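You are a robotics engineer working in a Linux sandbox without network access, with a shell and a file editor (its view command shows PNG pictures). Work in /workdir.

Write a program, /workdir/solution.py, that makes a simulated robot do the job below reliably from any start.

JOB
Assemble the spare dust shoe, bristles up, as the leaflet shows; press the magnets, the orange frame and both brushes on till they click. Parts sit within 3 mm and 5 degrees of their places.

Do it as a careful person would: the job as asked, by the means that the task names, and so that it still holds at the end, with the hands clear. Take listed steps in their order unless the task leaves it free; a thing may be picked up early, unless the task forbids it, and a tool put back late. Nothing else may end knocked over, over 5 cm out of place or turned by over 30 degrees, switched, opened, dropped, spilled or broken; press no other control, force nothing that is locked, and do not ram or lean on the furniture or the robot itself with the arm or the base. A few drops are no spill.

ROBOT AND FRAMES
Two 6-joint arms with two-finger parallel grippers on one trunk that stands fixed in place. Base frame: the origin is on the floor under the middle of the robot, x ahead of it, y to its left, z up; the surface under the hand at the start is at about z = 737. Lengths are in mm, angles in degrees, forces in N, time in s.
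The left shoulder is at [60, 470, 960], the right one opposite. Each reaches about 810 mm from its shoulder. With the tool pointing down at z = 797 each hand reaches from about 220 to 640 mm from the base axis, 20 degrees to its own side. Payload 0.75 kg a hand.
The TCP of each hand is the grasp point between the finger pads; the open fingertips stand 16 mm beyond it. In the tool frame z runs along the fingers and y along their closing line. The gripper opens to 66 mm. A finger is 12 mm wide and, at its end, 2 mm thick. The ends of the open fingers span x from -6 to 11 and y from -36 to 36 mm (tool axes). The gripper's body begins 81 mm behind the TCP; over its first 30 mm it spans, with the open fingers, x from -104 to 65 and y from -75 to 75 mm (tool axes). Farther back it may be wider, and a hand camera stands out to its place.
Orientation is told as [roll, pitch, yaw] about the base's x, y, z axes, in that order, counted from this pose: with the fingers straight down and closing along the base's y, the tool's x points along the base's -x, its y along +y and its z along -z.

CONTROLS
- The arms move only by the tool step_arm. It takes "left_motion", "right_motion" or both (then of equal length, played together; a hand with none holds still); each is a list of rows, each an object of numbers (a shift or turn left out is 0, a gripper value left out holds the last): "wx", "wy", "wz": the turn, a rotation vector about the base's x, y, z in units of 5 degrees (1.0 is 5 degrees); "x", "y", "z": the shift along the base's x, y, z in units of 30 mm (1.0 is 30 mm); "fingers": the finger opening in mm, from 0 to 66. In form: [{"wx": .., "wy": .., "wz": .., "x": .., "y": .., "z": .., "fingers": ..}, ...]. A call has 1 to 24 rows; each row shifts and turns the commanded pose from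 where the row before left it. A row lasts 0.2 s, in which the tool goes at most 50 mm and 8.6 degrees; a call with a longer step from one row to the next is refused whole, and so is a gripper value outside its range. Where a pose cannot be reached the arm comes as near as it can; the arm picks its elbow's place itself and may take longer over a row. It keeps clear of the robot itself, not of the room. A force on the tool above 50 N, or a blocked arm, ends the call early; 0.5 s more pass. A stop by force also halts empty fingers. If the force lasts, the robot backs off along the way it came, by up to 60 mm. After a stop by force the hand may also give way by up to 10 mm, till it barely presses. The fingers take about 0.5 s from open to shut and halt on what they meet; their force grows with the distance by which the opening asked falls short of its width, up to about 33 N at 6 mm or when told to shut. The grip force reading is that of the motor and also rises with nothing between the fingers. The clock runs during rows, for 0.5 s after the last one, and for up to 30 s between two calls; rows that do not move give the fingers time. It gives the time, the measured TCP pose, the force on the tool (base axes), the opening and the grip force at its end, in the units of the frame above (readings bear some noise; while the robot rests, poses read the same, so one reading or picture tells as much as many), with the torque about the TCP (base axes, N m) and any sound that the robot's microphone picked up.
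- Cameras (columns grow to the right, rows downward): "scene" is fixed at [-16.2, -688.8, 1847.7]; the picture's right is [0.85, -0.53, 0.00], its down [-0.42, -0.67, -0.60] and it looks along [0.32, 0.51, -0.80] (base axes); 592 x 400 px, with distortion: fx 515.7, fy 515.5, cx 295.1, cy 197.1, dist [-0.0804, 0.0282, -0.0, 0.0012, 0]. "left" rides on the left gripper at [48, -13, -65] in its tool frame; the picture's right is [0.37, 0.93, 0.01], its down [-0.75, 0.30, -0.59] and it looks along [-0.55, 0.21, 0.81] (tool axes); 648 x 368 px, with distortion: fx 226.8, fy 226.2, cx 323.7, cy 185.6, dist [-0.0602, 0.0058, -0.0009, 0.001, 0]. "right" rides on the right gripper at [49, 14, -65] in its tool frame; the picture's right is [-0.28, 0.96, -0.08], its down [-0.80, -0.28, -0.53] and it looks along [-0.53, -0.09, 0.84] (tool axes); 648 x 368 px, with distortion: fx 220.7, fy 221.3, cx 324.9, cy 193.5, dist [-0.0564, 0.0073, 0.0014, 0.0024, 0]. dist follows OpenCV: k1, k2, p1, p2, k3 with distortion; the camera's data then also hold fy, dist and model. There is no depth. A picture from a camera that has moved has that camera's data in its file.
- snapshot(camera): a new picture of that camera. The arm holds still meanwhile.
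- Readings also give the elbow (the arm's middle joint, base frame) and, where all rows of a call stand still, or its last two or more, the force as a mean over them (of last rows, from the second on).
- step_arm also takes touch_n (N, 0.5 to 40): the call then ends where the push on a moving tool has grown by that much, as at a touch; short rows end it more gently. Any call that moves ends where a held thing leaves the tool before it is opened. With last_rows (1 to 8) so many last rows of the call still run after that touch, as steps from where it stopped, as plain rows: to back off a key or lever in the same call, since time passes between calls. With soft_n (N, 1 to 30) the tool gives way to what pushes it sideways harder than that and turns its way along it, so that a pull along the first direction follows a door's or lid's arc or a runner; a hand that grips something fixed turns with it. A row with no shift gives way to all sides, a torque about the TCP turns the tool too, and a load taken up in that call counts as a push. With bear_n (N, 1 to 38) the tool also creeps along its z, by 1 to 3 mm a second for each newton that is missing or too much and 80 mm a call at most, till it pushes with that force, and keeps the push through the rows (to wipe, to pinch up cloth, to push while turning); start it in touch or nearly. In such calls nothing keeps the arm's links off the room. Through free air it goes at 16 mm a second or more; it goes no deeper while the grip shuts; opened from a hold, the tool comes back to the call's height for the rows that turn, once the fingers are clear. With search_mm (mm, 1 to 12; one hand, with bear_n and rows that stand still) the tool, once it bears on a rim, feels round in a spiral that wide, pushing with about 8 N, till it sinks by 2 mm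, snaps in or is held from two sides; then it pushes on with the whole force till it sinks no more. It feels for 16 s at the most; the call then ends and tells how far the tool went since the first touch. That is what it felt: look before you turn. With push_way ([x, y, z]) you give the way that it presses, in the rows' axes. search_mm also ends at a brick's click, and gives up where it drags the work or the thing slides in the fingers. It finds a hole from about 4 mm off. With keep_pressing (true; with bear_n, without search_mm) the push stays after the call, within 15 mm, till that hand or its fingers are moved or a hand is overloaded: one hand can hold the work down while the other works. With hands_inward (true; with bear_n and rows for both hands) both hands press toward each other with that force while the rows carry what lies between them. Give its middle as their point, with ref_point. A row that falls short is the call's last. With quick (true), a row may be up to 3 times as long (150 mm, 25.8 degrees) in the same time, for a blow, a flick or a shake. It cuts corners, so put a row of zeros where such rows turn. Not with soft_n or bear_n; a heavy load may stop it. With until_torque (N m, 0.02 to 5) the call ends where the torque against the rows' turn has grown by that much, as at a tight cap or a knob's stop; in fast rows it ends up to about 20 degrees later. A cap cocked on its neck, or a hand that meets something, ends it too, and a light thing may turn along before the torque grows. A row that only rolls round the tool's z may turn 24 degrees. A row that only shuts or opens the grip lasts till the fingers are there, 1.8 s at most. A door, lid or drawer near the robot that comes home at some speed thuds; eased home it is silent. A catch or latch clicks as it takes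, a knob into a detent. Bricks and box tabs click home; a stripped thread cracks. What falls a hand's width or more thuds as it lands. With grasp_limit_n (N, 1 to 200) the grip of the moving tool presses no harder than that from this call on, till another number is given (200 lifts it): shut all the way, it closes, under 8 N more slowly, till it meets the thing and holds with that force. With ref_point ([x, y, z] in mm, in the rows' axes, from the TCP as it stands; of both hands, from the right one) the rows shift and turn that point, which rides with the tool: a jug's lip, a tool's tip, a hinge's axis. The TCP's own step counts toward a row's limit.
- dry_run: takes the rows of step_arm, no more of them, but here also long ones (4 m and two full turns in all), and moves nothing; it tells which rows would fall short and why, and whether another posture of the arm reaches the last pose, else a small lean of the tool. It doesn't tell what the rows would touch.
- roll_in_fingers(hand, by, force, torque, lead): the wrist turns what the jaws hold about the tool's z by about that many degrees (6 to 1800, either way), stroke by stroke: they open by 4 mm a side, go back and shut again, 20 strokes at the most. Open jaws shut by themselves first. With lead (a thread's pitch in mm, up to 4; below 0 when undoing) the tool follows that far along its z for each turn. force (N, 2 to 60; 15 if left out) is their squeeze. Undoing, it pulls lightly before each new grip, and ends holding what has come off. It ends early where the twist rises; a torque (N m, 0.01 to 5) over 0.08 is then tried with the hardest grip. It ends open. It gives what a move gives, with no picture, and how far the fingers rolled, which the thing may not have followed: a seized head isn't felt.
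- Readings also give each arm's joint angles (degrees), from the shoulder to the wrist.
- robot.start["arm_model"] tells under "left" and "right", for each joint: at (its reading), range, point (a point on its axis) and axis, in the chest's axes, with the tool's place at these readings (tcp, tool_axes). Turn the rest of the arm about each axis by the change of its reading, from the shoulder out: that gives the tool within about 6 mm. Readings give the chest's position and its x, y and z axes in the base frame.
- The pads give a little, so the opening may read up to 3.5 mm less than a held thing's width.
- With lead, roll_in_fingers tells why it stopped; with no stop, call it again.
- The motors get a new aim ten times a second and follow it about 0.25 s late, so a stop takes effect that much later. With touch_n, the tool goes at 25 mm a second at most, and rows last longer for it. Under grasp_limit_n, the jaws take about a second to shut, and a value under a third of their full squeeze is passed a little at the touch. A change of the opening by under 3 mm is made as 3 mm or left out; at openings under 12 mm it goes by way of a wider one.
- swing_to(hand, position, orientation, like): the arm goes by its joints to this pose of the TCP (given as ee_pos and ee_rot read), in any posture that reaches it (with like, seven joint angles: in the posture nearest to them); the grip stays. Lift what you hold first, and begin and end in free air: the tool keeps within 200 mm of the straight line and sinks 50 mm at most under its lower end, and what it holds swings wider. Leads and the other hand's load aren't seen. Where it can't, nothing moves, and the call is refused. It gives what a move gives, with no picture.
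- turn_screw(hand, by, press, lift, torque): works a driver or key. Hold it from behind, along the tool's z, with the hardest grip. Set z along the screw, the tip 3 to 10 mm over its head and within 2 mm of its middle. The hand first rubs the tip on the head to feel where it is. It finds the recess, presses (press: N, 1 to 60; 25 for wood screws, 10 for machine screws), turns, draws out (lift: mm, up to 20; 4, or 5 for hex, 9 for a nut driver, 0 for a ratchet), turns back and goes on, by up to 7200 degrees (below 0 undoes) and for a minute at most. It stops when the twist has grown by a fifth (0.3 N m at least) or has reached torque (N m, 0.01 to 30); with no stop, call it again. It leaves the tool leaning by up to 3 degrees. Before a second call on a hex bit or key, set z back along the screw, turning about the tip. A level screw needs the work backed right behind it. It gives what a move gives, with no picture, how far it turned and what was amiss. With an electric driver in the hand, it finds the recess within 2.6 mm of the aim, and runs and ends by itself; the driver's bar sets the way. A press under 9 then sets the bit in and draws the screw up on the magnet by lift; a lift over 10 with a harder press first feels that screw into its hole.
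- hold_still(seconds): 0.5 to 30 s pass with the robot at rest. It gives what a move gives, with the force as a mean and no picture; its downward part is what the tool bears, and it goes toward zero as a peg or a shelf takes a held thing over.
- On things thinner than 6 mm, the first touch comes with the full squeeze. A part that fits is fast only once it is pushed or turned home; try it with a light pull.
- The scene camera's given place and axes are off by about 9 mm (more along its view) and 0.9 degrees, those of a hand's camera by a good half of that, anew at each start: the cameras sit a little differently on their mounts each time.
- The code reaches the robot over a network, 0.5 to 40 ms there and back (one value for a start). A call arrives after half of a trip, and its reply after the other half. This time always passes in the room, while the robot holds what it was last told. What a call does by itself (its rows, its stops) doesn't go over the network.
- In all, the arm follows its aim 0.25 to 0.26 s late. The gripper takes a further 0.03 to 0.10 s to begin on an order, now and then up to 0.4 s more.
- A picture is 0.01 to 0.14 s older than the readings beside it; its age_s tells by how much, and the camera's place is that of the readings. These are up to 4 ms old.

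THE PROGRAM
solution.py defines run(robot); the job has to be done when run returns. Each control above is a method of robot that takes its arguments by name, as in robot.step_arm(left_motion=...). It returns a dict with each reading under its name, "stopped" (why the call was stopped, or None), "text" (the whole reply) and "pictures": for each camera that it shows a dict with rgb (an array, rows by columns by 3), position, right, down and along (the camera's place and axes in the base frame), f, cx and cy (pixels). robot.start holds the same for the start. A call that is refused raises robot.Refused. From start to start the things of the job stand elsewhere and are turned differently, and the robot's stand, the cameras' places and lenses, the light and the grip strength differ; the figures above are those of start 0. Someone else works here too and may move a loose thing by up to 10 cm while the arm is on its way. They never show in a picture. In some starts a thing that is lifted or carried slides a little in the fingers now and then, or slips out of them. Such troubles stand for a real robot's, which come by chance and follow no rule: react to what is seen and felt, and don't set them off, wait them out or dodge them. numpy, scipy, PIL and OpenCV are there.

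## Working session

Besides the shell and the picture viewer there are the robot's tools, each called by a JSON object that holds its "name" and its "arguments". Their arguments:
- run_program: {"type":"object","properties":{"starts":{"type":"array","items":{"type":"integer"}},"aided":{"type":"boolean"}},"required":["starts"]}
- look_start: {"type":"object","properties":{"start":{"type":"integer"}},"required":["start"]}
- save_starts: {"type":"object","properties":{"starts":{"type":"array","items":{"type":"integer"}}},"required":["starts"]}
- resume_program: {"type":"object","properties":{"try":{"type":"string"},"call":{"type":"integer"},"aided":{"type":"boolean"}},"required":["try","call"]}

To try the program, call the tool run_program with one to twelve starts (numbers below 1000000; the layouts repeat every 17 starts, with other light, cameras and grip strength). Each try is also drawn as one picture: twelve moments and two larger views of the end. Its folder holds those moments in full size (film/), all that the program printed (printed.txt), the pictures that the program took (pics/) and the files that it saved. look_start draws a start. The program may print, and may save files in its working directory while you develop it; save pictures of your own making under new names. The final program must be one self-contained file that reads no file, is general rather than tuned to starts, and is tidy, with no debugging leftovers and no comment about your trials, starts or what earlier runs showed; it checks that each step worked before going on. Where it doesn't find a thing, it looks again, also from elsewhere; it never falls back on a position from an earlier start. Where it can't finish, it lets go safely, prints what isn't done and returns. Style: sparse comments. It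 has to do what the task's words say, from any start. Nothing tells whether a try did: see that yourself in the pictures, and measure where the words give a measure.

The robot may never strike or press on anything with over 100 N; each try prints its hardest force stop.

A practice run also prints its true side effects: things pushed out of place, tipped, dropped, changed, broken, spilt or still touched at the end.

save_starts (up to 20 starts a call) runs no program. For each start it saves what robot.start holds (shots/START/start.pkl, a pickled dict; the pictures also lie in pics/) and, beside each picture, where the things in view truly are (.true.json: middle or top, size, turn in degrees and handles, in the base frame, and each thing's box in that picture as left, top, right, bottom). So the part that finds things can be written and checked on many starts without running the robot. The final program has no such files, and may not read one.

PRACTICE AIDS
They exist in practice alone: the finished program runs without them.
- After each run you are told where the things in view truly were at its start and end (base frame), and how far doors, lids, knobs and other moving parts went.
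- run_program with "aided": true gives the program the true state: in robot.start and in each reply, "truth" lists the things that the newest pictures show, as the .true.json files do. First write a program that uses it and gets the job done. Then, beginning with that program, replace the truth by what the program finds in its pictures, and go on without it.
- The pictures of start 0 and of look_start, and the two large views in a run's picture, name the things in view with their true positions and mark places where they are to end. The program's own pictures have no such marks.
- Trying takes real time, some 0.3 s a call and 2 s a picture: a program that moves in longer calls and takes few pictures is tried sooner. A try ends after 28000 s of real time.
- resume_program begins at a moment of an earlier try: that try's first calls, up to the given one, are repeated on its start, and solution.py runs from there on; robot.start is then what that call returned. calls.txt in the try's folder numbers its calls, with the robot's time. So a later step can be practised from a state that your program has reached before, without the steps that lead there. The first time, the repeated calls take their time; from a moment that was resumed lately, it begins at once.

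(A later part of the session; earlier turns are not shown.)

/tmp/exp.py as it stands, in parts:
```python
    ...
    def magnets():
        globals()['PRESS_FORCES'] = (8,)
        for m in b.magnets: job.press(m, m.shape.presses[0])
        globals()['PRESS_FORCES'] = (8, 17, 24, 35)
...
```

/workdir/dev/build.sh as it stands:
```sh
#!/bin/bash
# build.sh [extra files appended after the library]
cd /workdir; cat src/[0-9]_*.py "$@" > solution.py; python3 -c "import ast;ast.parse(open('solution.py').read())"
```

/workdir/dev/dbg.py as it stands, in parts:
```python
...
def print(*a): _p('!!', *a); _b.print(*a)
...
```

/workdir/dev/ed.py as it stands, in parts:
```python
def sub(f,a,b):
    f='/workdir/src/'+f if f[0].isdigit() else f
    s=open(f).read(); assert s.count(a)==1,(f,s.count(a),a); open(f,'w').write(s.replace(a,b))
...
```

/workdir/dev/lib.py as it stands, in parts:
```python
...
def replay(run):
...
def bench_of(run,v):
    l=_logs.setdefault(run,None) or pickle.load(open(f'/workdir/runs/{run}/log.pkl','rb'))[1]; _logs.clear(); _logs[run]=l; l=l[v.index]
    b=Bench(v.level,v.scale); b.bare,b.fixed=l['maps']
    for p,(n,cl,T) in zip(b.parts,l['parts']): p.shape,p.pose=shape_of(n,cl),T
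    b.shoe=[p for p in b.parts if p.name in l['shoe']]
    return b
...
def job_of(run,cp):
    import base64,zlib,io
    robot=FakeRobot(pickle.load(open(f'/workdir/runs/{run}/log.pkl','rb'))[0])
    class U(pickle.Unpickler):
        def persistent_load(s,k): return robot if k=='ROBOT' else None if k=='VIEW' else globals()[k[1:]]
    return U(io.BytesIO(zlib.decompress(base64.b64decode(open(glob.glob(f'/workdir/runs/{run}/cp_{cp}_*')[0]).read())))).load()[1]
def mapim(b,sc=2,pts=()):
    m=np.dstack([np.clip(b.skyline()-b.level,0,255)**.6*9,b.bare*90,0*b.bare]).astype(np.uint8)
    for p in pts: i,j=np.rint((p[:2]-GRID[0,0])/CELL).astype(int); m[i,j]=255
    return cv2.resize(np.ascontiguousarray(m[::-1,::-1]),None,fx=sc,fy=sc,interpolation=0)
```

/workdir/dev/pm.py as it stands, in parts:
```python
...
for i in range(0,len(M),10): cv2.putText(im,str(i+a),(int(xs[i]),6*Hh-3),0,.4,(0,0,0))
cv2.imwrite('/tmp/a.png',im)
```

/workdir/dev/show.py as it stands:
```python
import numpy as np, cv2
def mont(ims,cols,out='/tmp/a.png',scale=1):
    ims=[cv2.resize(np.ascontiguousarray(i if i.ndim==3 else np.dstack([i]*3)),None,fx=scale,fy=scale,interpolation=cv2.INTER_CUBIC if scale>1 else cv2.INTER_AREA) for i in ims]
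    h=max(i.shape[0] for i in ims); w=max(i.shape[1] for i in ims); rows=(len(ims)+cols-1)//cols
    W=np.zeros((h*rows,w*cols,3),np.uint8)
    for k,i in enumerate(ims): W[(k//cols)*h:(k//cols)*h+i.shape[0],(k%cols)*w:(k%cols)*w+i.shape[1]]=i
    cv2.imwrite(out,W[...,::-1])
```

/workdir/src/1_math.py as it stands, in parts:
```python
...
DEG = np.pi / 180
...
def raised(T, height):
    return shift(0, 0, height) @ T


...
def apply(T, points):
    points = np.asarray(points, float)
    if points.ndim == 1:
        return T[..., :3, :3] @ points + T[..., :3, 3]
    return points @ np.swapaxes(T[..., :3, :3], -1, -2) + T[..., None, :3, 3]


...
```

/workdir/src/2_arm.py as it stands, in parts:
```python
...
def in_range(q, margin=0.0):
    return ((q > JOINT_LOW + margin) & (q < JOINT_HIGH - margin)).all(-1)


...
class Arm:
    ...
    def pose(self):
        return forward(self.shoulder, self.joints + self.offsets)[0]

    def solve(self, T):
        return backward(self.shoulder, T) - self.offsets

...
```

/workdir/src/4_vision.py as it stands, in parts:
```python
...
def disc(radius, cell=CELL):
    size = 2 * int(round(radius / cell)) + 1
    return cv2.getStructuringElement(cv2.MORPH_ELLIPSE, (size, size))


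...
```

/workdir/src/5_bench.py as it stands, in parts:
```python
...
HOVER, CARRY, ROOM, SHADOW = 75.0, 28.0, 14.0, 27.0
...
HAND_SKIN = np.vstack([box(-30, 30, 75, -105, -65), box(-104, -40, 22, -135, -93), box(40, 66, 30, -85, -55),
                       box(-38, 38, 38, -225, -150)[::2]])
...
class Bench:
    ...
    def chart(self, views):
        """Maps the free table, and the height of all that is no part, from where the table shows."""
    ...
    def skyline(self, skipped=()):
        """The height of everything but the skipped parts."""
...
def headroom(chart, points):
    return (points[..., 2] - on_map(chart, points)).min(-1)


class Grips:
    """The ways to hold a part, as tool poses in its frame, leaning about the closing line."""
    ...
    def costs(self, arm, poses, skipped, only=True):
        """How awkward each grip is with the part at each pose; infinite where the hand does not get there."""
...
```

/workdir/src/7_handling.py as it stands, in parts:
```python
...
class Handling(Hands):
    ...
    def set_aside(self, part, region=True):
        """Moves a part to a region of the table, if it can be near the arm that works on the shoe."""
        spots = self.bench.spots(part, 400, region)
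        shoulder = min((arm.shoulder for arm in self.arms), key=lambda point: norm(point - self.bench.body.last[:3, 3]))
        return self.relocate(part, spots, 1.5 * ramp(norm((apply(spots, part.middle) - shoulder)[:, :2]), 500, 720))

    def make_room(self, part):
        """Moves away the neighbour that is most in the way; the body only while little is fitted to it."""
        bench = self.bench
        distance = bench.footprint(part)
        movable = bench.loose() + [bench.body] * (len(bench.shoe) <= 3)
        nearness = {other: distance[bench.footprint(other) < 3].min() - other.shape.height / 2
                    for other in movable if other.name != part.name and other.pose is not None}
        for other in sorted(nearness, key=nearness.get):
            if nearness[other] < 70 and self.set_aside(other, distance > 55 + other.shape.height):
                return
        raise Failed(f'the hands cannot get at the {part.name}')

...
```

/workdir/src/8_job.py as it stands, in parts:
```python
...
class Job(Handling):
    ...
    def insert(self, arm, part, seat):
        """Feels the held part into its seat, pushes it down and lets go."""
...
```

```bash
cd /workdir && cat dev/dbg.py dev/brief.sh dev/state.sh dev/ed.py; ls runs | tail -12; ls runs/025_start16
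```

```text
# ---- development only: logging
import pickle as _pk, builtins as _b, zlib as _z, base64 as _b64, io as _io, traceback as _tb, time as _time
np.set_printoptions(precision=2, suppress=True, linewidth=200)
_LOG, _MOVES, _OUT, _TRUE = [], [], [], {}
_U = np.array([1, 1, 1, DEG, DEG, DEG])
def _p(*a): _OUT.append(' '.join(str(x) for x in a))
def print(*a): _p('!!', *a); _b.print(*a)
def _wrap(cls, name):
    def deco(f):
        old = getattr(cls, name); setattr(cls, name, lambda self, *a, **k: f(old, self, *a, **k))
    return deco
@_wrap(Hands, 'look')
def _(old, self, arm):
    v = old(self, arm); v.index = len(_LOG)
    _LOG.append(dict(tag='', side=arm.side, joints=v.joints, opening=v.opening,
                     pic=dict(rgb=v.rgb.astype(np.uint8), f=v.focal[0], fy=v.focal[1], cx=v.centre[0], cy=v.centre[1], dist=v.lens),
                     cal=(arm.offsets, arm.mount, arm.table_tone, arm.shoulder), level=self.bench.level, scale=self.bench.scale,
                     parts=[(p.name, type(p.shape).__name__, p.pose) for p in self.bench.parts], shoe=[p.name for p in self.bench.shoe], maps=(self.bench.bare, self.bench.fixed),
                     load=arm.load and (arm.load.name, type(arm.load.shape).__name__, arm.load.pose), call=self.robot.n, truth=_TRUE.get(len(_LOG))))
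    return v
@_wrap(Arm, 'read')
def _(old, self, reply):
    old(self, reply)
    for line in reply['text'].split('\n'):
        if not line.startswith(('stops so', 'time', 'left_', 'right_', 'chest', 'left joints', 'right joints')) and reply is not self.robot.start and line.strip():
            _p('   TEXT t=%.0f' % reply['time'], line[:130])
@_wrap(Bench, 'match')
def _(old, self, *a):
    _M[:] = [old(self, *a)]; return _M[0]
_M = []
@_wrap(Bench, 'track')
def _(old, self, view, part, *a, **k):
    before = part.pose; r = old(self, view, part, *a, **k); m = _M[0]
    _p('   track #%d' % view.index, part.name, type(m.shape).__name__[:5] * ('magnet' in part.name), 'LOST' if not r else (gap(before, part.pose, part.middle) / _U)[[0, 1, 5]], 'share %.2f n %d' % (m.share, getattr(m, 'count', 0)), 'CUT' * (not m.whole))
    return r
@_wrap(Bench, 'surprise')
def _(old, self, view):
    r = old(self, view)
    if r: _p('   SURPRISE #%d' % view.index, r)
    return r
@_wrap(Arm, 'play')
def _(old, self, aims, *a, **k):
    try: return old(self, aims, *a, **k)
    finally: _MOVES.append(dict(side=self.side, aims=np.array(aims), aim=self.aim.copy(), q=self.joints.copy(), tau=self.jacobian(ORIGIN).T @ np.r_[self.force, self.torque] / 1000,
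                       lead=self.lead.copy(), heading=self.heading.copy(), view=len(_LOG), k=k, call=self.robot.n, opening=self.opening, T=self.pose, force=self.force))
@_wrap(Arm, 'settle')
def _(old, self, goal, point=TIP, *a, **k):
    n = len(_MOVES); self._pt = point; self._goal = goal; r = old(self, goal, point, *a, **k); _p('   settle x%d' % (len(_MOVES) - n), gap(goal, self.pose, point) / _U); return r
@_wrap(Arm, 'approach')
def _(old, self, goal, depth=0.0, *a, **k):
    old(self, goal, depth, *a, **k)
    if depth == PECK: _p('   peck', gap(raised(self._goal, -3), self.pose, self._pt) / _U, 'F %.0f' % self.force[2])
@_wrap(Arm, 'bear')
def _(old, self, f, *a, **k):
    old(self, f, *a, **k)
    if f: _p('   bear', f, gap(self._goal, self.pose, self._pt) / _U, 'F %.0f' % self.force[2], 'open', self.opening)
@_wrap(Handling, 'pick')
def _(old, self, arm, part, grips, index):
    _p('PICK', part.name, arm.side, 'at', part.place[:2].round(), 'grip', apply(grips.poses[index], TIP).round(), 'lean %.0f' % (grips.lean[index] / DEG), 'call', self.robot.n)
    try: old(self, arm, part, grips, index)
    finally: _p('   width %.1f closed %.1f lifted %.1f' % (grips.width[index], arm.load_width, arm.opening))
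@_wrap(Handling, 'put')
def _(old, self, arm, place):
    _p('PUT', arm.load.name, arm.load.at(place).place[:2].round(), '%.0f' % (yaw_of(place) / DEG)); _PHASE[:] = ['put', 0]; return old(self, arm, place)
@_wrap(Handling, 'measure_load')
def _(old, self, view):
    T = view.arm.load.pose; r = old(self, view)
    if view.arm.load.shape.colour != 'metal': _p('   held #%d' % view.index, 'UNSEEN' if T is view.arm.load.pose else gap(T, view.arm.load.pose, apply(inv(T), TIP)) / _U)
    return r
@_wrap(Hands, 'confirm')
def _(old, self, part, T, *a):
    r = old(self, part, T, *a)
    _p('CONFIRM #%d' % (len(_LOG) - 1), part.name, part.at(T).place[:2].round(), r, type(part.shape).__name__, *([part.place.round(1), 'dz %.1f tilt %.1f' % (part.pose[2, 3] - self.bench.level, tilt_of(part.pose) / DEG)] if r else [])); return r
@_wrap(Hands, 'blind_spot')
def _(old, self, *a):
    r = old(self, *a); _p('SEARCH', r.round()); return r
@_wrap(Job, 'insert')
def _(old, self, arm, part, *a):
    _p('INSERT', part.name, 'call', self.robot.n); _PHASE[:] = ['insert', 0]; return old(self, arm, part, *a)
@_wrap(Job, 'press')
def _(old, self, part, spots):
    _p('PRESS', part.name, np.round(spots[0][0]), 'call', self.robot.n); r = old(self, part, spots); _p('   HEIGHT', np.round(r, 1)); return r
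@_wrap(Job, 'persist')
def _(old, self, part):
    _checkpoint(self, part.name); return old(self, part)
@_wrap(Hands, 'take_stock')
def _(old, self, *a):
    _checkpoint(self, 'recover'); return old(self, *a)
# test drops: (part name start, phase, index of the move in that phase, share of its rows)
_DROPS, _PHASE = [], ['', 0]
@_wrap(Arm, 'play')
def _(old, self, aims, fingers=None, rest=1):
    if self.load and _PHASE[0]:
        for d in _DROPS[:1]:
            if self.load.name.startswith(d[0]) and _PHASE == list(d[1:3]):
                _DROPS.pop(0); self.robot.drop = True; _p('!! TEST DROP', d)
                return old(self, aims[:max(1, int(len(aims) * d[3]))], rest=0)
        _PHASE[1] += 1
    if not self.load: _PHASE[0] = ''
    return old(self, aims, fingers, rest=rest)
class _Counted:
    def __init__(s, r, n=0): s._r, s.n, s.start, s.Refused = r, n, r.start, r.Refused
    def __getattr__(s, k):
        f = getattr(s._r, k)
        def g(**kw):
            s.n += 1
            if s.__dict__.get('drop') and k == 'step_arm' and len(next(iter(kw.values()))) < 24:
                s.drop = False; rows = next(iter(kw.values())); side = next(iter(kw))[:-7]; rows[max(0, len(rows) - 2)]['fingers'] = min(66, s.last[side + '_opening'] + 8)
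                r = dict(f(**kw)); r['stopped'] = 'test'; r['text'] += '\nthe held thing left the tool'; return r
            r = f(**kw)
            if k != 'snapshot': s.last = r
            if k == 'snapshot' and 'truth' in r: _TRUE[len(_LOG)] = r['truth']
            if k == 'snapshot' and 'heard' in r['text']: _p('!! HEARD IN SNAPSHOT', r['text'])
            return r
        return g
class _P(_pk.Pickler):
    def persistent_id(s, o):
        if isinstance(o, _Counted): return 'ROBOT'
        if isinstance(o, View): return 'VIEW'
        if isinstance(o, type) and globals().get(o.__name__) is o and o.__module__ == Arm.__module__: return 'C' + o.__name__
def _checkpoint(H, name):
    f = _io.BytesIO(); _P(f).dump((H.robot.n, H)); open('cp_%d_%s.z' % (H.robot.n, name.replace(' ', '')), 'wb').write(_b64.b64encode(_z.compress(f.getvalue())))
    _p('CHECKPOINT', name, H.robot.n, 'level %.1f scale %.3f' % (H.bench.level, H.bench.scale) if name == 'first magnet' else '')
def _restore(robot, data):
    class U(_pk.Unpickler):
        def persistent_load(s, k): return robot if k == 'ROBOT' else None if k == 'VIEW' else globals()[k[1:]]
    robot.n, H = U(_io.BytesIO(_z.decompress(_b64.b64decode(data)))).load()
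    return H
_run, _STATE = run, None
def _resumed(robot):
    job = _restore(robot, _STATE); bench = job.bench
    todo = [p for p in [*bench.magnets, *bench.inserts, bench.frame, *bench.brushes] if p not in bench.shoe]
    try:
        if _RECOVER: job.take_stock()
        for part in todo[:_COUNT]: job.persist(part)
    except Failed as t: print('Stopped', t)
    job.finish()
def run(robot):
    robot = _Counted(robot); t = _time.process_time()
    try: (_resumed if _STATE else _run)(robot)
    except Exception: print('CRASH', _tb.format_exc()[-900:])
    finally:
        _p('cpu', round(_time.process_time() - t))
        _pk.dump((dict(robot.start), _LOG), open('log.pkl', 'wb')); _pk.dump(_MOVES, open('moves.pkl', 'wb')); open('out.txt', 'w').write('\n'.join(_OUT) + '\n')
#!/bin/bash
for d in /workdir/runs/$1*; do echo "== $d"; python3 - $d/out.txt <<'P'
import sys,re
o=[]
for l in open(sys.argv[1]):
    w=l.split()
    if l.startswith('CHECK'): o.append('\n['+' '.join(w[1:])+']')
    elif l.startswith('PICK'): o.append(re.sub(r'PICK (\w+).*(left|right) at (\[.*?\]).*lean (\d+).*',lambda m:'%s:%s%s/%s'%(m[1],m[2][0].upper(),re.sub(r'\. *',',',m[3]).replace(',]',']').replace(' ',''),m[4]),l.strip()))
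    elif l.startswith('PUT'): o.append('put')
    elif l.startswith('CONFIRM') and 'False' in l: o.append('no('+w[1]+w[2]+')')
    elif l.startswith('SEARCH'): o.append('search')
    elif l.startswith('INSERT'): o.append('ins')
    elif l.startswith('PRESS'): o.append('press')
    elif not w: pass
    elif w[0]=='peck': o[-1]+='.'
    elif w[0]=='bear': o[-1]=re.sub(r'@\d+$','',o[-1])+'@'+w[1]
    elif w[0]=='HEIGHT': o.append('h'+w[1])
    elif w[0]=='TEXT': o.append('<'+' '.join(w[2:14]).replace('heard: ','')+'>')
    elif 'LOST' in l or 'UNSEEN' in l: o.append('('+w[0][0]+w[1]+')')
    elif w[0]=='SURPRISE': o.append(w[1])
    elif l.startswith(('!!','cpu')): o.append(l.strip())
print(' '.join(o))
P
done
#!/bin/bash
# state.sh checkpoint-file [parts] : builds solution.py that goes on from the checkpoint
(echo -n "_STATE = '"; cat "$1"; echo "'"; echo "_COUNT = ${2:-9}"; echo "_RECOVER = 'recover' in '$1'") > /tmp/state.py
/workdir/dev/build.sh dev/dbg.py /tmp/state.py
def sub(f,a,b):
    f='/workdir/src/'+f if f[0].isdigit() else f
    s=open(f).read(); assert s.count(a)==1,(f,s.count(a),a); open(f,'w').write(s.replace(a,b))
def span(f,a,z,b):
    "replaces from a up to (not including) z"
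    f='/workdir/src/'+f if f[0].isdigit() else f
    s=open(f).read(); assert s.count(a)==1,(f,s.count(a),a); i=s.index(a); j=s.index(z,i+1) if z else len(s); open(f,'w').write(s[:i]+b+s[j:])
022_start4
022_start6
022_start7
023_start12
024_start12
025_start13
025_start14
025_start15
025_start16
025_start7
025_start8
025_start9
calls.txt
cp_147_recover.z
cp_197_recover.z
cp_225_recover.z
cp_253_recover.z
cp_281_recover.z
cp_309_recover.z
cp_337_recover.z
cp_365_recover.z
cp_461_secondmagnet.z
cp_489_recover.z
cp_538_recover.z
cp_583_recover.z
cp_608_recover.z
cp_634_recover.z
cp_660_recover.z
cp_685_recover.z
cp_711_recover.z
cp_736_recover.z
cp_75_firstmagnet.z
film
film.png
log.pkl
moves.pkl
out.txt
pics
printed.txt
solution.py
```

```bash
cd /workdir && dev/brief.sh 025_start16 | cut -c1-900
```

```text
== /workdir/runs/025_start16

[first magnet 75 level 736.4 scale 0.924] narrow:L[448,183]/0 put body:L[518,18]/36 put first:R[465,-215]/24 put first:L[453,-21]/39 (t#33) !! Trying again: the first magnet is not where it was. 
[recover 147] no(#41first) wide:R[502,-145]/0 put !! Trying again: the hands cannot get at the first magnet. 
[recover 197] !! Trying again: the hands cannot get at the first magnet. 
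[recover 225] !! Trying again: the hands cannot get at the first magnet. 
[recover 253] !! Trying again: the hands cannot get at the first magnet. 
[recover 281] !! Trying again: the hands cannot get at the first magnet. 
[recover 309] !! Trying again: the hands cannot get at the first magnet. 
[recover 337] !! Trying again: the hands cannot get at the first magnet. 
[recover 365] first:R[542,-27]/36 put first:L[459,0]/34 put first:L[378,45]/0 ins <snap>.@8 
[second magnet 461] wide:R[459,-192]/24 put !! Trying again: the right arm does not reach. put 
[recover 489] wide:R[489,-48]/24 put !! Trying again: the right arm does not reach. put 
[recover 538] wide:R[510,-48]/24 put !! Trying again: the hands cannot get at the second magnet. 
[recover 583] !! Trying again: the hands cannot get at the second magnet. 
[recover 608] !! Trying again: the hands cannot get at the second magnet. 
[recover 634] !! Trying again: the hands cannot get at the second magnet. 
[recover 660] !! Trying again: the hands cannot get at the second magnet. 
[recover 685] !! Trying again: the hands cannot get at the second magnet. 
[recover 711] !! Trying again: the hands cannot get at the second magnet. 
[recover 736] !! Trying again: the hands cannot get at the second magnet. !! Stopped: the hands cannot get at the second magnet. Not fitted: frame, wide brush, narrow brush, collar, grille, second magnet. cpu 122
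```

View /workdir/runs/025_start16/film.png

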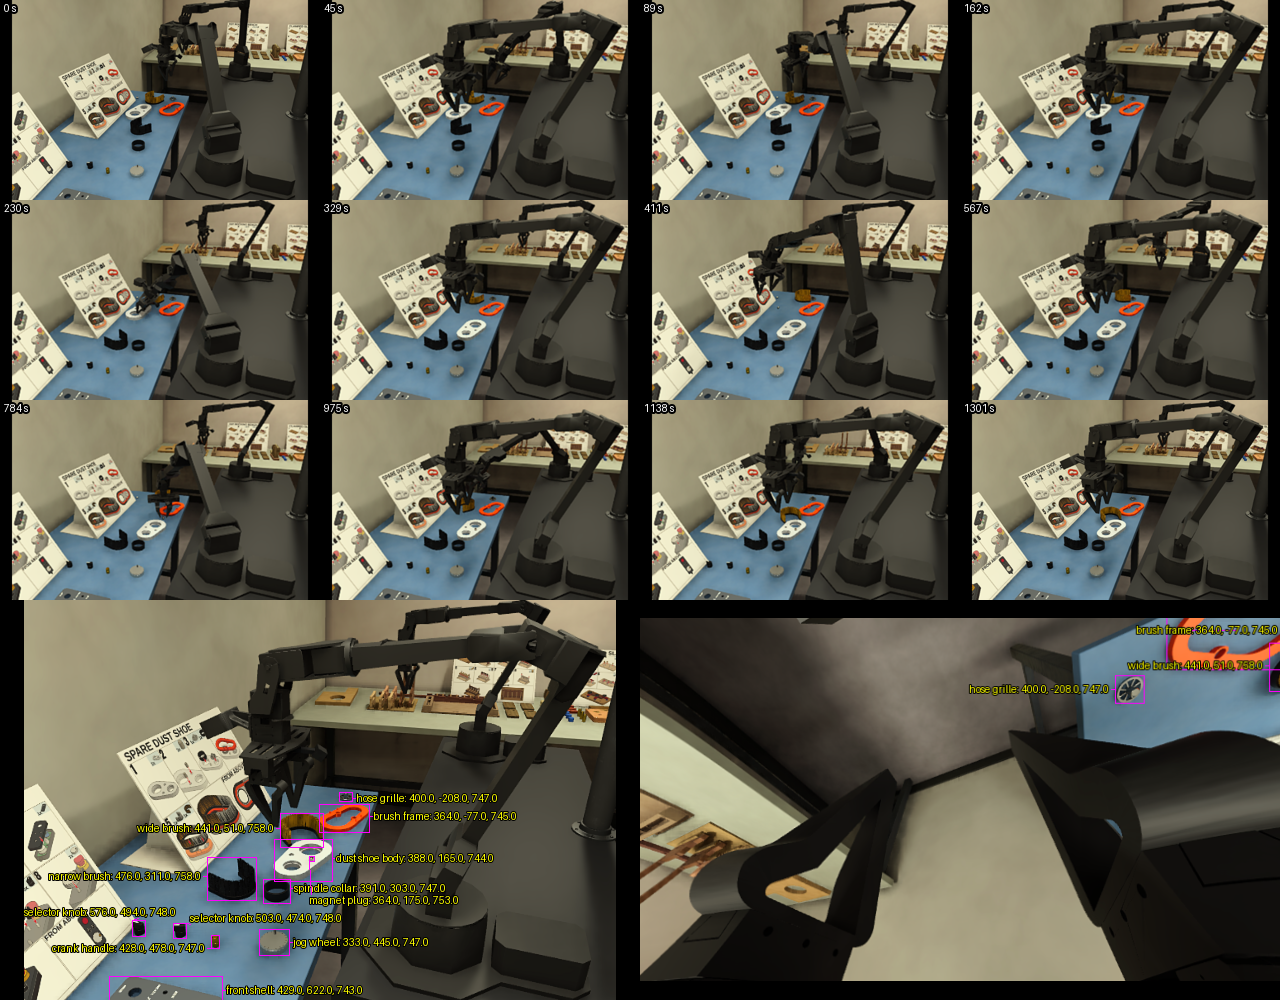

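```bash
cd /workdir/dev && cat > /tmp/t.py <<'E'
import sys; sys.path.insert(0,'/workdir/dev')
from lib import *
run='025_start16'
vs=replay(run)
job=job_of(run,583); b=job.bench
b0=bench_of(run,vs[22]); 
for p in b0.parts: print(p.name,p.pose is not None and p.place)
b0.chart(vs[:22]); b.bare,b.fixed=b0.bare,b0.fixed
part=b.magnets[1]
for p in b.parts: print(p.name,type(p.shape).__name__,p.pose is not None and p.place)
g=Grips(b,part,leans=range(-54,55,9))
c=job.costs(g,[part.pose],[part]); print(np.isfinite(c).sum((1,2)))
for arm in job.arms:
    tools=part.pose@g.poses; q=arm.solve(tools)
    f1=in_range(q,3*DEG); f2=in_range(arm.solve(raised(tools,HOVER)),DEG)
    sky=b.skyline([part])
    h=headroom(cv2.dilate(sky,disc(15)),apply(tools,HAND_SKIN)); hf=headroom(cv2.dilate(sky,disc(6)),apply(tools,g.fingers))
    print(arm.side,f1.sum(),(f1&f2).sum())
    for i in np.nonzero(f1)[0]: print(i,f2[i],round(g.lean[i]/DEG),(q[i]/DEG).round(),h[i].round(),hf[i].round())
cv2.imwrite('/tmp/a.png',np.hstack([mapim(b,2,[part.place])[...,::-1]]))
E
python3 /tmp/t.py
```

```text
body [517.58  18.33 751.17]
frame [368.83 -77.21 740.08]
wide brush [ 501.96 -145.41  740.08]
narrow brush [447.68 182.88 740.08]
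collar [394.87 302.65 746.55]
grille [ 405.19 -207.72  741.93]
first magnet [ 464.51 -215.28  741.93]
second magnet [ 603.62 -149.9   741.93]
body Body [392.74 165.28 751.17]
frame Frame [368.83 -77.21 740.08]
wide brush Brush [441.    54.   740.08]
narrow brush Brush [477.   312.   740.08]
collar Collar [394.87 302.65 746.55]
grille Grille [ 405.19 -207.72  741.93]
first magnet Magnet [368.27 175.59 759.48]
second magnet LyingMagnet [ 603.46 -149.39  741.93]
[0 8]
left 0 0
right 28 28
8 True 18 [29. 61. 49.  5. 54. -6.] -62.0 1.0
9 True 27 [28. 55. 64.  6. 36. -7.] 7.0 1.0
10 True 36 [ 28.  52.  75.  10.  20. -11.] -2.0 1.0
34 True 18 [30. 61. 49. -0. 55. 10.] -62.0 1.0
35 True 27 [30. 55. 64. -5. 37. 15.] 1.0 1.0
36 True 36 [ 31.  52.  74. -17.  22.  27.] 25.0 1.0
41 True 36 [  31.   52.   76.  -19.   21. -151.] 19.0 1.0
42 True 27 [  31.   54.   66.   -5.   36. -165.] -1.0 1.0
60 True 18 [ 27.  62.  48.  10.  56. -22.] -68.0 1.0
61 True 27 [ 26.  56.  63.  17.  39. -29.] 7.0 1.0
62 True 36 [ 25.  53.  73.  33.  25. -45.] 1.0 1.0
67 True 36 [ 25.  52.  75.  35.  24. 133.] -19.0 1.0
68 True 27 [ 26.  55.  65.  18.  37. 151.] 9.0 1.0
69 True 18 [ 27.  60.  52.  10.  54. 158.] -26.0 1.0
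87 True 27 [ 32.  57.  61. -14.  42.  34.] -6.0 1.0
88 True 36 [ 34.  53.  71. -32.  29.  52.] 25.0 1.0
89 True 45 [ 35.  52.  79. -67.  23.  87.] 11.0 1.0
92 True 45 [ 35.  52.  80. -70.  23. -89.] 6.0 1.0
93 True 36 [  34.   53.   73.  -34.   28. -126.] 22.0 1.0
94 True 27 [  33.   56.   64.  -15.   40. -145.] -14.0 1.0
95 True 18 [  31.   61.   50.   -5.   55. -154.] -52.0 1.0
113 True 27 [ 24.  57.  59.  24.  44. -46.] -6.0 1.0
114 True 36 [ 23.  55.  69.  42.  33. -64.] -22.0 1.0
115 True 45 [ 21.  54.  76.  71.  28. -93.] -48.0 1.0
118 True 45 [21. 54. 78. 73. 28. 84.] -57.0 1.0
119 True 36 [ 23.  54.  71.  44.  33. 113.] -34.0 1.0
120 True 27 [ 24.  57.  62.  25.  43. 132.] -16.0 1.0
121 True 18 [ 26.  62.  49.  15.  57. 143.] -6.0 1.0
```

View /tmp/a.png

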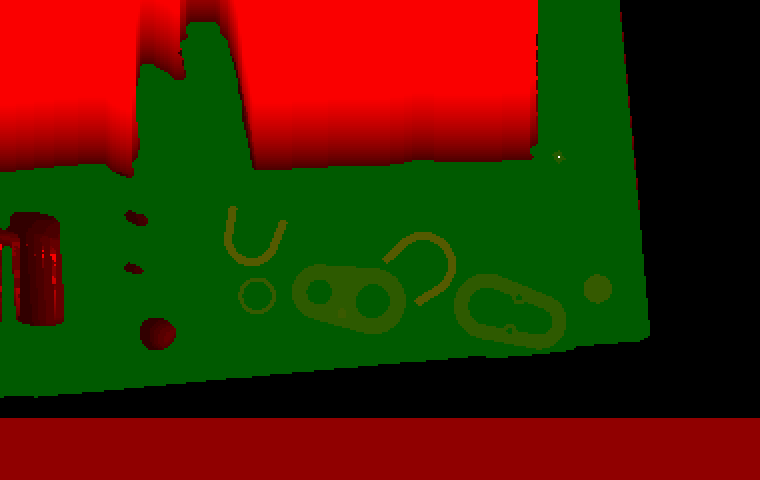

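```bash
cd /workdir/dev && python3 - <<'E'
from ed import *
sub('7_handling.py','''        for other in sorted(nearness, key=nearness.get):
            if nearness[other] < 70 and self.set_aside(other, distance > 55 + other.shape.height):
''','''        for reach, other in itertools.product((70, 120), sorted(nearness, key=nearness.get)):
            if nearness[other] < reach and self.set_aside(other, distance > reach - 15 + other.shape.height):
''')
E
cd .. && dev/build.sh dev/dbg.py
```

```text
(no output)
```

{"name": "run_program", "arguments": {"starts": [16,0,1,2,3,5,10,11], "aided": true}}

```text
start 16: the program ran to its end; ended at 2018 s after 1227 calls; force stops 0; side effects: none; picture: runs/026_start16/film.png
truly, at the start (base frame, mm): dust shoe body middle [513.0, 18.0, 744.0], turned -100.0 degrees; spindle collar middle [391.0, 303.0, 747.0], turned 5.0 degrees; hose grille middle [400.0, -208.0, 747.0], turned 116.0 degrees; magnet plug middle [460.0, -216.0, 742.0], turned 87.0 degrees; brush frame middle [364.0, -77.0, 745.0], turned -107.0 degrees; wide brush middle [498.0, -143.0, 758.0], turned -114.0 degrees; narrow brush middle [441.0, 180.0, 758.0], turned 57.0 degrees; leaflet middle [681.0, 99.0, 870.0], turned -88.0 degrees; jog wheel middle [333.0, 445.0, 747.0], turned -73.0 degrees
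truly, at the end (base frame, mm): dust shoe body middle [450.0, 259.0, 744.0], turned 122.0 degrees; spindle collar middle [467.0, 227.0, 763.0], turned -40.0 degrees; hose grille middle [426.0, 297.0, 758.0], turned -37.0 degrees; brush frame middle [450.0, 259.0, 760.0], turned 122.0 degrees; wide brush middle [454.0, 182.0, 775.0], turned 79.0 degrees; narrow brush middle [345.0, 159.0, 758.0], turned 126.0 degrees; jog wheel middle [333.0, 445.0, 747.0], turned -73.0 degrees; crank handle middle [428.0, 478.0, 747.0], turned -108.0 degrees; front shell middle [429.0, 622.0, 743.0], turned -87.0 degrees; selector knob middle [503.0, 474.0, 748.0], turned -64.0 degrees; selector knob middle [576.0, 494.0, 748.0], turned -93.0 degrees
solution.py:1212: RuntimeWarning: overflow encountered in multiply
  return cv2.distanceTransform(region.astype(np.uint8), cv2.DIST_L2, 5) * CELL
Trying again: the left hand lost its hold.
Trying again: the left hand lost its hold.
Trying again: the left hand lost its hold.
Trying again: something stands on the free table.
Trying again: the wide brush is not home.
Trying again: the fingers missed the wide brush.
Trying again: the wide brush is not home.
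Trying again: something stands on the free table.
Trying again: something stands on the free table.
Trying again: something stands on the free table.
Trying again: something stands on the free table.
Trying again: the wide brush is not to be found.
Trying again: the wide brush is not to be found.
Trying again: the wide brush is not to be found.
Stopped: the wide brush is not to be found. Not fitted: wide brush, narrow brush.

start 0: the program ran to its end; ended at 958 s after 559 calls; force stops 0; side effects: none; picture: runs/026_start0/film.png
truly, at the start (base frame, mm): dust shoe body middle [484.0, -35.0, 745.0], turned -109.0 degrees; spindle collar middle [277.0, 144.0, 748.0], turned 3.0 degrees; hose grille middle [321.0, -286.0, 747.0], turned 130.0 degrees; magnet plug middle [519.0, -182.0, 743.0], turned 120.0 degrees; magnet plug middle [684.0, -227.0, 743.0], turned 26.0 degrees; brush frame middle [360.0, -128.0, 745.0], turned -77.0 degrees; wide brush middle [369.0, 269.0, 759.0], turned -179.0 degrees; narrow brush middle [474.0, -237.0, 759.0], turned 93.0 degrees; leaflet middle [662.0, 60.0, 869.0], turned -88.0 degrees; jog wheel middle [367.0, 396.0, 748.0], turned -65.0 degrees; selector knob middle [470.0, 380.0, 749.0], turned -90.0 degrees
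truly, at the end (base frame, mm): dust shoe body middle [371.0, -113.0, 745.0], turned 116.0 degrees; spindle collar middle [388.0, -148.0, 752.0], turned -154.0 degrees; hose grille middle [349.0, -71.0, 757.0], turned -64.0 degrees; magnet plug middle [392.0, -95.0, 754.0], turned -174.0 degrees; brush frame middle [370.0, -113.0, 761.0], turned 116.0 degrees; wide brush middle [389.0, -151.0, 785.0], turned 116.0 degrees; narrow brush middle [349.0, -70.0, 785.0], turned 116.0 degrees; crank handle middle [392.0, 455.0, 748.0], turned -85.0 degrees; jog wheel middle [367.0, 396.0, 748.0], turned -65.0 degrees; front shell middle [448.0, 523.0, 744.0], turned -94.0 degrees; selector knob middle [475.0, 444.0, 749.0], turned -114.0 degrees; selector knob middle [470.0, 380.0, 749.0], turned -90.0 degrees; controller case middle [437.0, 648.0, 747.0], turned -73.0 degrees; circuit board middle [420.0, 726.0, 756.0], turned -88.0 degrees; wheel encoder middle [337.0, 808.0, 754.0], turned -88.0 degrees; leaflet middle [658.0, 635.0, 869.0], turned -88.0 degrees
solution.py:1212: RuntimeWarning: overflow encountered in multiply
  return cv2.distanceTransform(region.astype(np.uint8), cv2.DIST_L2, 5) * CELL
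The dust shoe is assembled.

start 1: the program ran to its end; ended at 903 s after 519 calls; force stops 0; side effects: none; picture: runs/026_start1/film.png
truly, at the start (base frame, mm): dust shoe body middle [450.0, 79.0, 741.0], turned -91.0 degrees; spindle collar middle [362.0, 233.0, 744.0], turned -103.0 degrees; hose grille middle [422.0, -123.0, 744.0], turned 21.0 degrees; magnet plug middle [394.0, -57.0, 740.0], turned -61.0 degrees; magnet plug middle [442.0, -77.0, 740.0], turned 155.0 degrees; brush frame middle [324.0, 57.0, 742.0], turned -100.0 degrees; wide brush middle [328.0, -127.0, 756.0], turned -169.0 degrees; narrow brush middle [495.0, 342.0, 756.0], turned 9.0 degrees; leaflet middle [656.0, -1.0, 866.0], turned -101.0 degrees
truly, at the end (base frame, mm): dust shoe body middle [387.0, 209.0, 741.0], turned 127.0 degrees; spindle collar middle [411.0, 179.0, 748.0], turned -149.0 degrees; hose grille middle [359.0, 247.0, 754.0], turned 83.0 degrees; magnet plug middle [362.0, 198.0, 751.0], turned 171.0 degrees; magnet plug middle [405.0, 231.0, 751.0], turned -83.0 degrees; brush frame middle [387.0, 209.0, 758.0], turned 127.0 degrees; wide brush middle [412.0, 176.0, 781.0], turned 127.0 degrees; narrow brush middle [358.0, 248.0, 781.0], turned 127.0 degrees; jog wheel middle [392.0, 496.0, 746.0], turned -57.0 degrees; crank handle middle [456.0, 460.0, 745.0], turned -147.0 degrees; front shell middle [487.0, 587.0, 741.0], turned -107.0 degrees; selector knob middle [531.0, 486.0, 746.0], turned -79.0 degrees; selector knob middle [593.0, 415.0, 746.0], turned -56.0 degrees; controller case middle [487.0, 708.0, 744.0], turned -94.0 degrees
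solution.py:1212: RuntimeWarning: overflow encountered in multiply
  return cv2.distanceTransform(region.astype(np.uint8), cv2.DIST_L2, 5) * CELL
Trying again: the grille is not where it was.
The dust shoe is assembled.

start 2: the program ran to its end; ended at 1270 s after 761 calls; force stops 0; side effects: none; picture: runs/026_start2/film.png
truly, at the start (base frame, mm): dust shoe body middle [573.0, -4.0, 744.0], turned -82.0 degrees; spindle collar middle [469.0, 125.0, 747.0], turned -27.0 degrees; hose grille middle [399.0, -274.0, 746.0], turned 1.0 degrees; magnet plug middle [346.0, 15.0, 742.0], turned -31.0 degrees; magnet plug middle [424.0, -208.0, 742.0], turned -49.0 degrees; brush frame middle [424.0, -8.0, 744.0], turned -103.0 degrees; wide brush middle [595.0, 208.0, 758.0], turned 98.0 degrees; narrow brush middle [551.0, -201.0, 758.0], turned 20.0 degrees
truly, at the end (base frame, mm): dust shoe body middle [425.0, 257.0, 744.0], turned 76.0 degrees; spindle collar middle [415.0, 219.0, 751.0], turned -139.0 degrees; hose grille middle [437.0, 304.0, 756.0], turned -99.0 degrees; magnet plug middle [453.0, 256.0, 753.0], turned 153.0 degrees; magnet plug middle [400.0, 270.0, 753.0], turned -99.0 degrees; brush frame middle [425.0, 257.0, 760.0], turned 75.0 degrees; wide brush middle [414.0, 216.0, 784.0], turned 75.0 degrees; narrow brush middle [437.0, 304.0, 784.0], turned 75.0 degrees; jog wheel middle [397.0, 467.0, 747.0], turned -45.0 degrees; controller case middle [481.0, 616.0, 746.0], turned -80.0 degrees; crank handle middle [527.0, 378.0, 747.0], turned -113.0 degrees; front shell middle [549.0, 522.0, 743.0], turned -83.0 degrees; selector knob middle [561.0, 455.0, 748.0], turned -106.0 degrees
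solution.py:1212: RuntimeWarning: overflow encountered in multiply
  return cv2.distanceTransform(region.astype(np.uint8), cv2.DIST_L2, 5) * CELL
Trying again: the wide brush is not home.
Trying again: the narrow brush does not go in.
The dust shoe is assembled.

start 3: the program ran to its end; ended at 997 s after 565 calls; force stops 0; side effects: none; picture: runs/026_start3/film.png
truly, at the start (base frame, mm): dust shoe body middle [556.0, 84.0, 748.0], turned -80.0 degrees; spindle collar middle [479.0, 392.0, 751.0], turned 176.0 degrees; hose grille middle [446.0, -109.0, 751.0], turned -82.0 degrees; magnet plug middle [622.0, -97.0, 746.0], turned -36.0 degrees; magnet plug middle [352.0, -5.0, 746.0], turned -103.0 degrees; brush frame middle [405.0, 101.0, 749.0], turned -86.0 degrees; wide brush middle [540.0, 260.0, 762.0], turned -110.0 degrees; narrow brush middle [537.0, -84.0, 762.0], turned -84.0 degrees; leaflet middle [760.0, 161.0, 873.0], turned -91.0 degrees; selector knob middle [579.0, 507.0, 751.0], turned -71.0 degrees
truly, at the end (base frame, mm): dust shoe body middle [447.0, 335.0, 748.0], turned -115.0 degrees; spindle collar middle [463.0, 370.0, 755.0], turned 17.0 degrees; hose grille middle [427.0, 292.0, 760.0], turned 20.0 degrees; magnet plug middle [469.0, 318.0, 757.0], turned -59.0 degrees; brush frame middle [447.0, 335.0, 764.0], turned -115.0 degrees; wide brush middle [464.0, 373.0, 788.0], turned -115.0 degrees; narrow brush middle [426.0, 292.0, 788.0], turned -115.0 degrees; jog wheel middle [494.0, 547.0, 751.0], turned -81.0 degrees; selector knob middle [579.0, 507.0, 751.0], turned -71.0 degrees; front shell middle [528.0, 641.0, 747.0], turned -96.0 degrees; crank handle middle [577.0, 571.0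, 751.0], turned -143.0 degrees
solution.py:1212: RuntimeWarning: overflow encountered in multiply
  return cv2.distanceTransform(region.astype(np.uint8), cv2.DIST_L2, 5) * CELL
Trying again: the second magnet is not where it was.
The dust shoe is assembled.

start 5: the program ran to its end; ended at 965 s after 567 calls; force stops 0; side effects: none; picture: runs/026_start5/film.png
truly, at the start (base frame, mm): dust shoe body middle [576.0, 57.0, 746.0], turned -88.0 degrees; spindle collar middle [570.0, 340.0, 749.0], turned -16.0 degrees; hose grille middle [434.0, -20.0, 748.0], turned 64.0 degrees; magnet plug middle [354.0, -135.0, 744.0], turned 19.0 degrees; magnet plug middle [491.0, -193.0, 744.0], turned 160.0 degrees; brush frame middle [426.0, 120.0, 747.0], turned 100.0 degrees; wide brush middle [541.0, -93.0, 760.0], turned 135.0 degrees; narrow brush middle [416.0, 319.0, 760.0], turned 113.0 degrees; leaflet middle [753.0, 56.0, 871.0], turned -93.0 degrees
truly, at the end (base frame, mm): dust shoe body middle [453.0, 419.0, 746.0], turned -39.0 degrees; spindle collar middle [425.0, 442.0, 753.0], turned 172.0 degrees; hose grille middle [489.0, 391.0, 758.0], turned -84.0 degrees; magnet plug middle [474.0, 436.0, 755.0], turned 144.0 degrees; magnet plug middle [442.0, 395.0, 755.0], turned -84.0 degrees; brush frame middle [453.0, 419.0, 762.0], turned -38.0 degrees; wide brush middle [422.0, 444.0, 784.0], turned -38.0 degrees; narrow brush middle [489.0, 391.0, 784.0], turned -38.0 degrees; jog wheel middle [432.0, 556.0, 750.0], turned -147.0 degrees; front shell middle [551.0, 625.0, 746.0], turned -93.0 degrees; selector knob middle [598.0, 490.0, 751.0], turned -137.0 degrees; crank handle middle [612.0, 532.0, 750.0],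 turned -61.0 degrees; selector knob middle [655.0, 438.0, 751.0], turned -107.0 degrees
solution.py:1212: RuntimeWarning: overflow encountered in multiply
  return cv2.distanceTransform(region.astype(np.uint8), cv2.DIST_L2, 5) * CELL
Trying again: the grille does not go in.
The dust shoe is assembled.

start 10: the program ran to its end; ended at 1262 s after 721 calls; force stops 0; side effects: none; picture: runs/026_start10/film.png
truly, at the start (base frame, mm): dust shoe body middle [359.0, 104.0, 743.0], turned -107.0 degrees; spindle collar middle [236.0, 240.0, 746.0], turned -77.0 degrees; hose grille middle [259.0, -147.0, 745.0], turned -49.0 degrees; magnet plug middle [390.0, -95.0, 741.0], turned -43.0 degrees; magnet plug middle [341.0, -227.0, 741.0], turned -32.0 degrees; brush frame middle [241.0, -8.0, 743.0], turned 106.0 degrees; wide brush middle [422.0, -155.0, 756.0], turned -81.0 degrees; narrow brush middle [351.0, 263.0, 756.0], turned 103.0 degrees; leaflet middle [584.0, 57.0, 868.0], turned -84.0 degrees; selector knob middle [416.0, 402.0, 747.0], turned -62.0 degrees
truly, at the end (base frame, mm): dust shoe body middle [358.0, 103.0, 743.0], turned -108.0 degrees; spindle collar middle [369.0, 138.0, 749.0], turned 127.0 degrees; hose grille middle [345.0, 60.0, 755.0], turned -107.0 degrees; magnet plug middle [381.0, 89.0, 752.0], turned 13.0 degrees; magnet plug middle [332.0, 105.0, 752.0], turned -51.0 degrees; brush frame middle [358.0, 103.0, 758.0], turned -108.0 degrees; wide brush middle [371.0, 141.0, 781.0], turned -108.0 degrees; narrow brush middle [344.0, 60.0, 781.0], turned -108.0 degrees; selector knob middle [416.0, 402.0, 747.0], turned -62.0 degrees
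solution.py:1212: RuntimeWarning: overflow encountered in multiply
  return cv2.distanceTransform(region.astype(np.uint8), cv2.DIST_L2, 5) * CELL
Trying again: the first magnet is not where it was.
Trying again: the first magnet is not where it was.
Trying again: the second magnet is not where it was.
Trying again: the second magnet is not where it was.
Trying again: the second magnet is not where it was.
Trying again: the fingers missed the second magnet.
The dust shoe is assembled.

start 11: the program ran to its end; ended at 952 s after 545 calls; force stops 0; side effects: none; picture: runs/026_start11/film.png
truly, at the start (base frame, mm): dust shoe body middle [551.0, 54.0, 740.0], turned -96.0 degrees; spindle collar middle [373.0, 322.0, 743.0], turned 55.0 degrees; hose grille middle [377.0, -188.0, 742.0], turned 95.0 degrees; magnet plug middle [423.0, -51.0, 738.0], turned 163.0 degrees; magnet plug middle [442.0, -115.0, 738.0], turned -118.0 degrees; brush frame middle [398.0, 71.0, 740.0], turned -101.0 degrees; wide brush middle [529.0, 317.0, 754.0], turned 59.0 degrees; narrow brush middle [568.0, -120.0, 754.0], turned 85.0 degrees; crank handle middle [485.0, 468.0, 742.0], turned -101.0 degrees; selector knob middle [574.0, 466.0, 743.0], turned -75.0 degrees; jog wheel middle [421.0, 528.0, 743.0], turned -55.0 degrees; leaflet middle [762.0, 158.0, 865.0], turned -90.0 degrees; selector knob middle [598.0, 513.0, 743.0], turned -83.0 degrees; front shell middle [548.0, 601.0, 738.0], turned -78.0 degrees
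truly, at the end (base frame, mm): dust shoe body middle [481.0, 258.0, 740.0], turned -131.0 degrees; spindle collar middle [506.0, 286.0, 747.0], turned 162.0 degrees; hose grille middle [450.0, 222.0, 752.0], turned -131.0 degrees; magnet plug middle [497.0, 235.0, 749.0], turned 72.0 degrees; magnet plug middle [456.0, 271.0, 749.0], turned 32.0 degrees; brush frame middle [481.0, 258.0, 756.0], turned -131.0 degrees; wide brush middle [508.0, 289.0, 780.0], turned -131.0 degrees; narrow brush middle [449.0, 221.0, 780.0], turned -131.0 degrees; controller case middle [465.0, 729.0, 742.0], turned -103.0 degrees
solution.py:1212: RuntimeWarning: overflow encountered in multiply
  return cv2.distanceTransform(region.astype(np.uint8), cv2.DIST_L2, 5) * CELL
The dust shoe is assembled.
```

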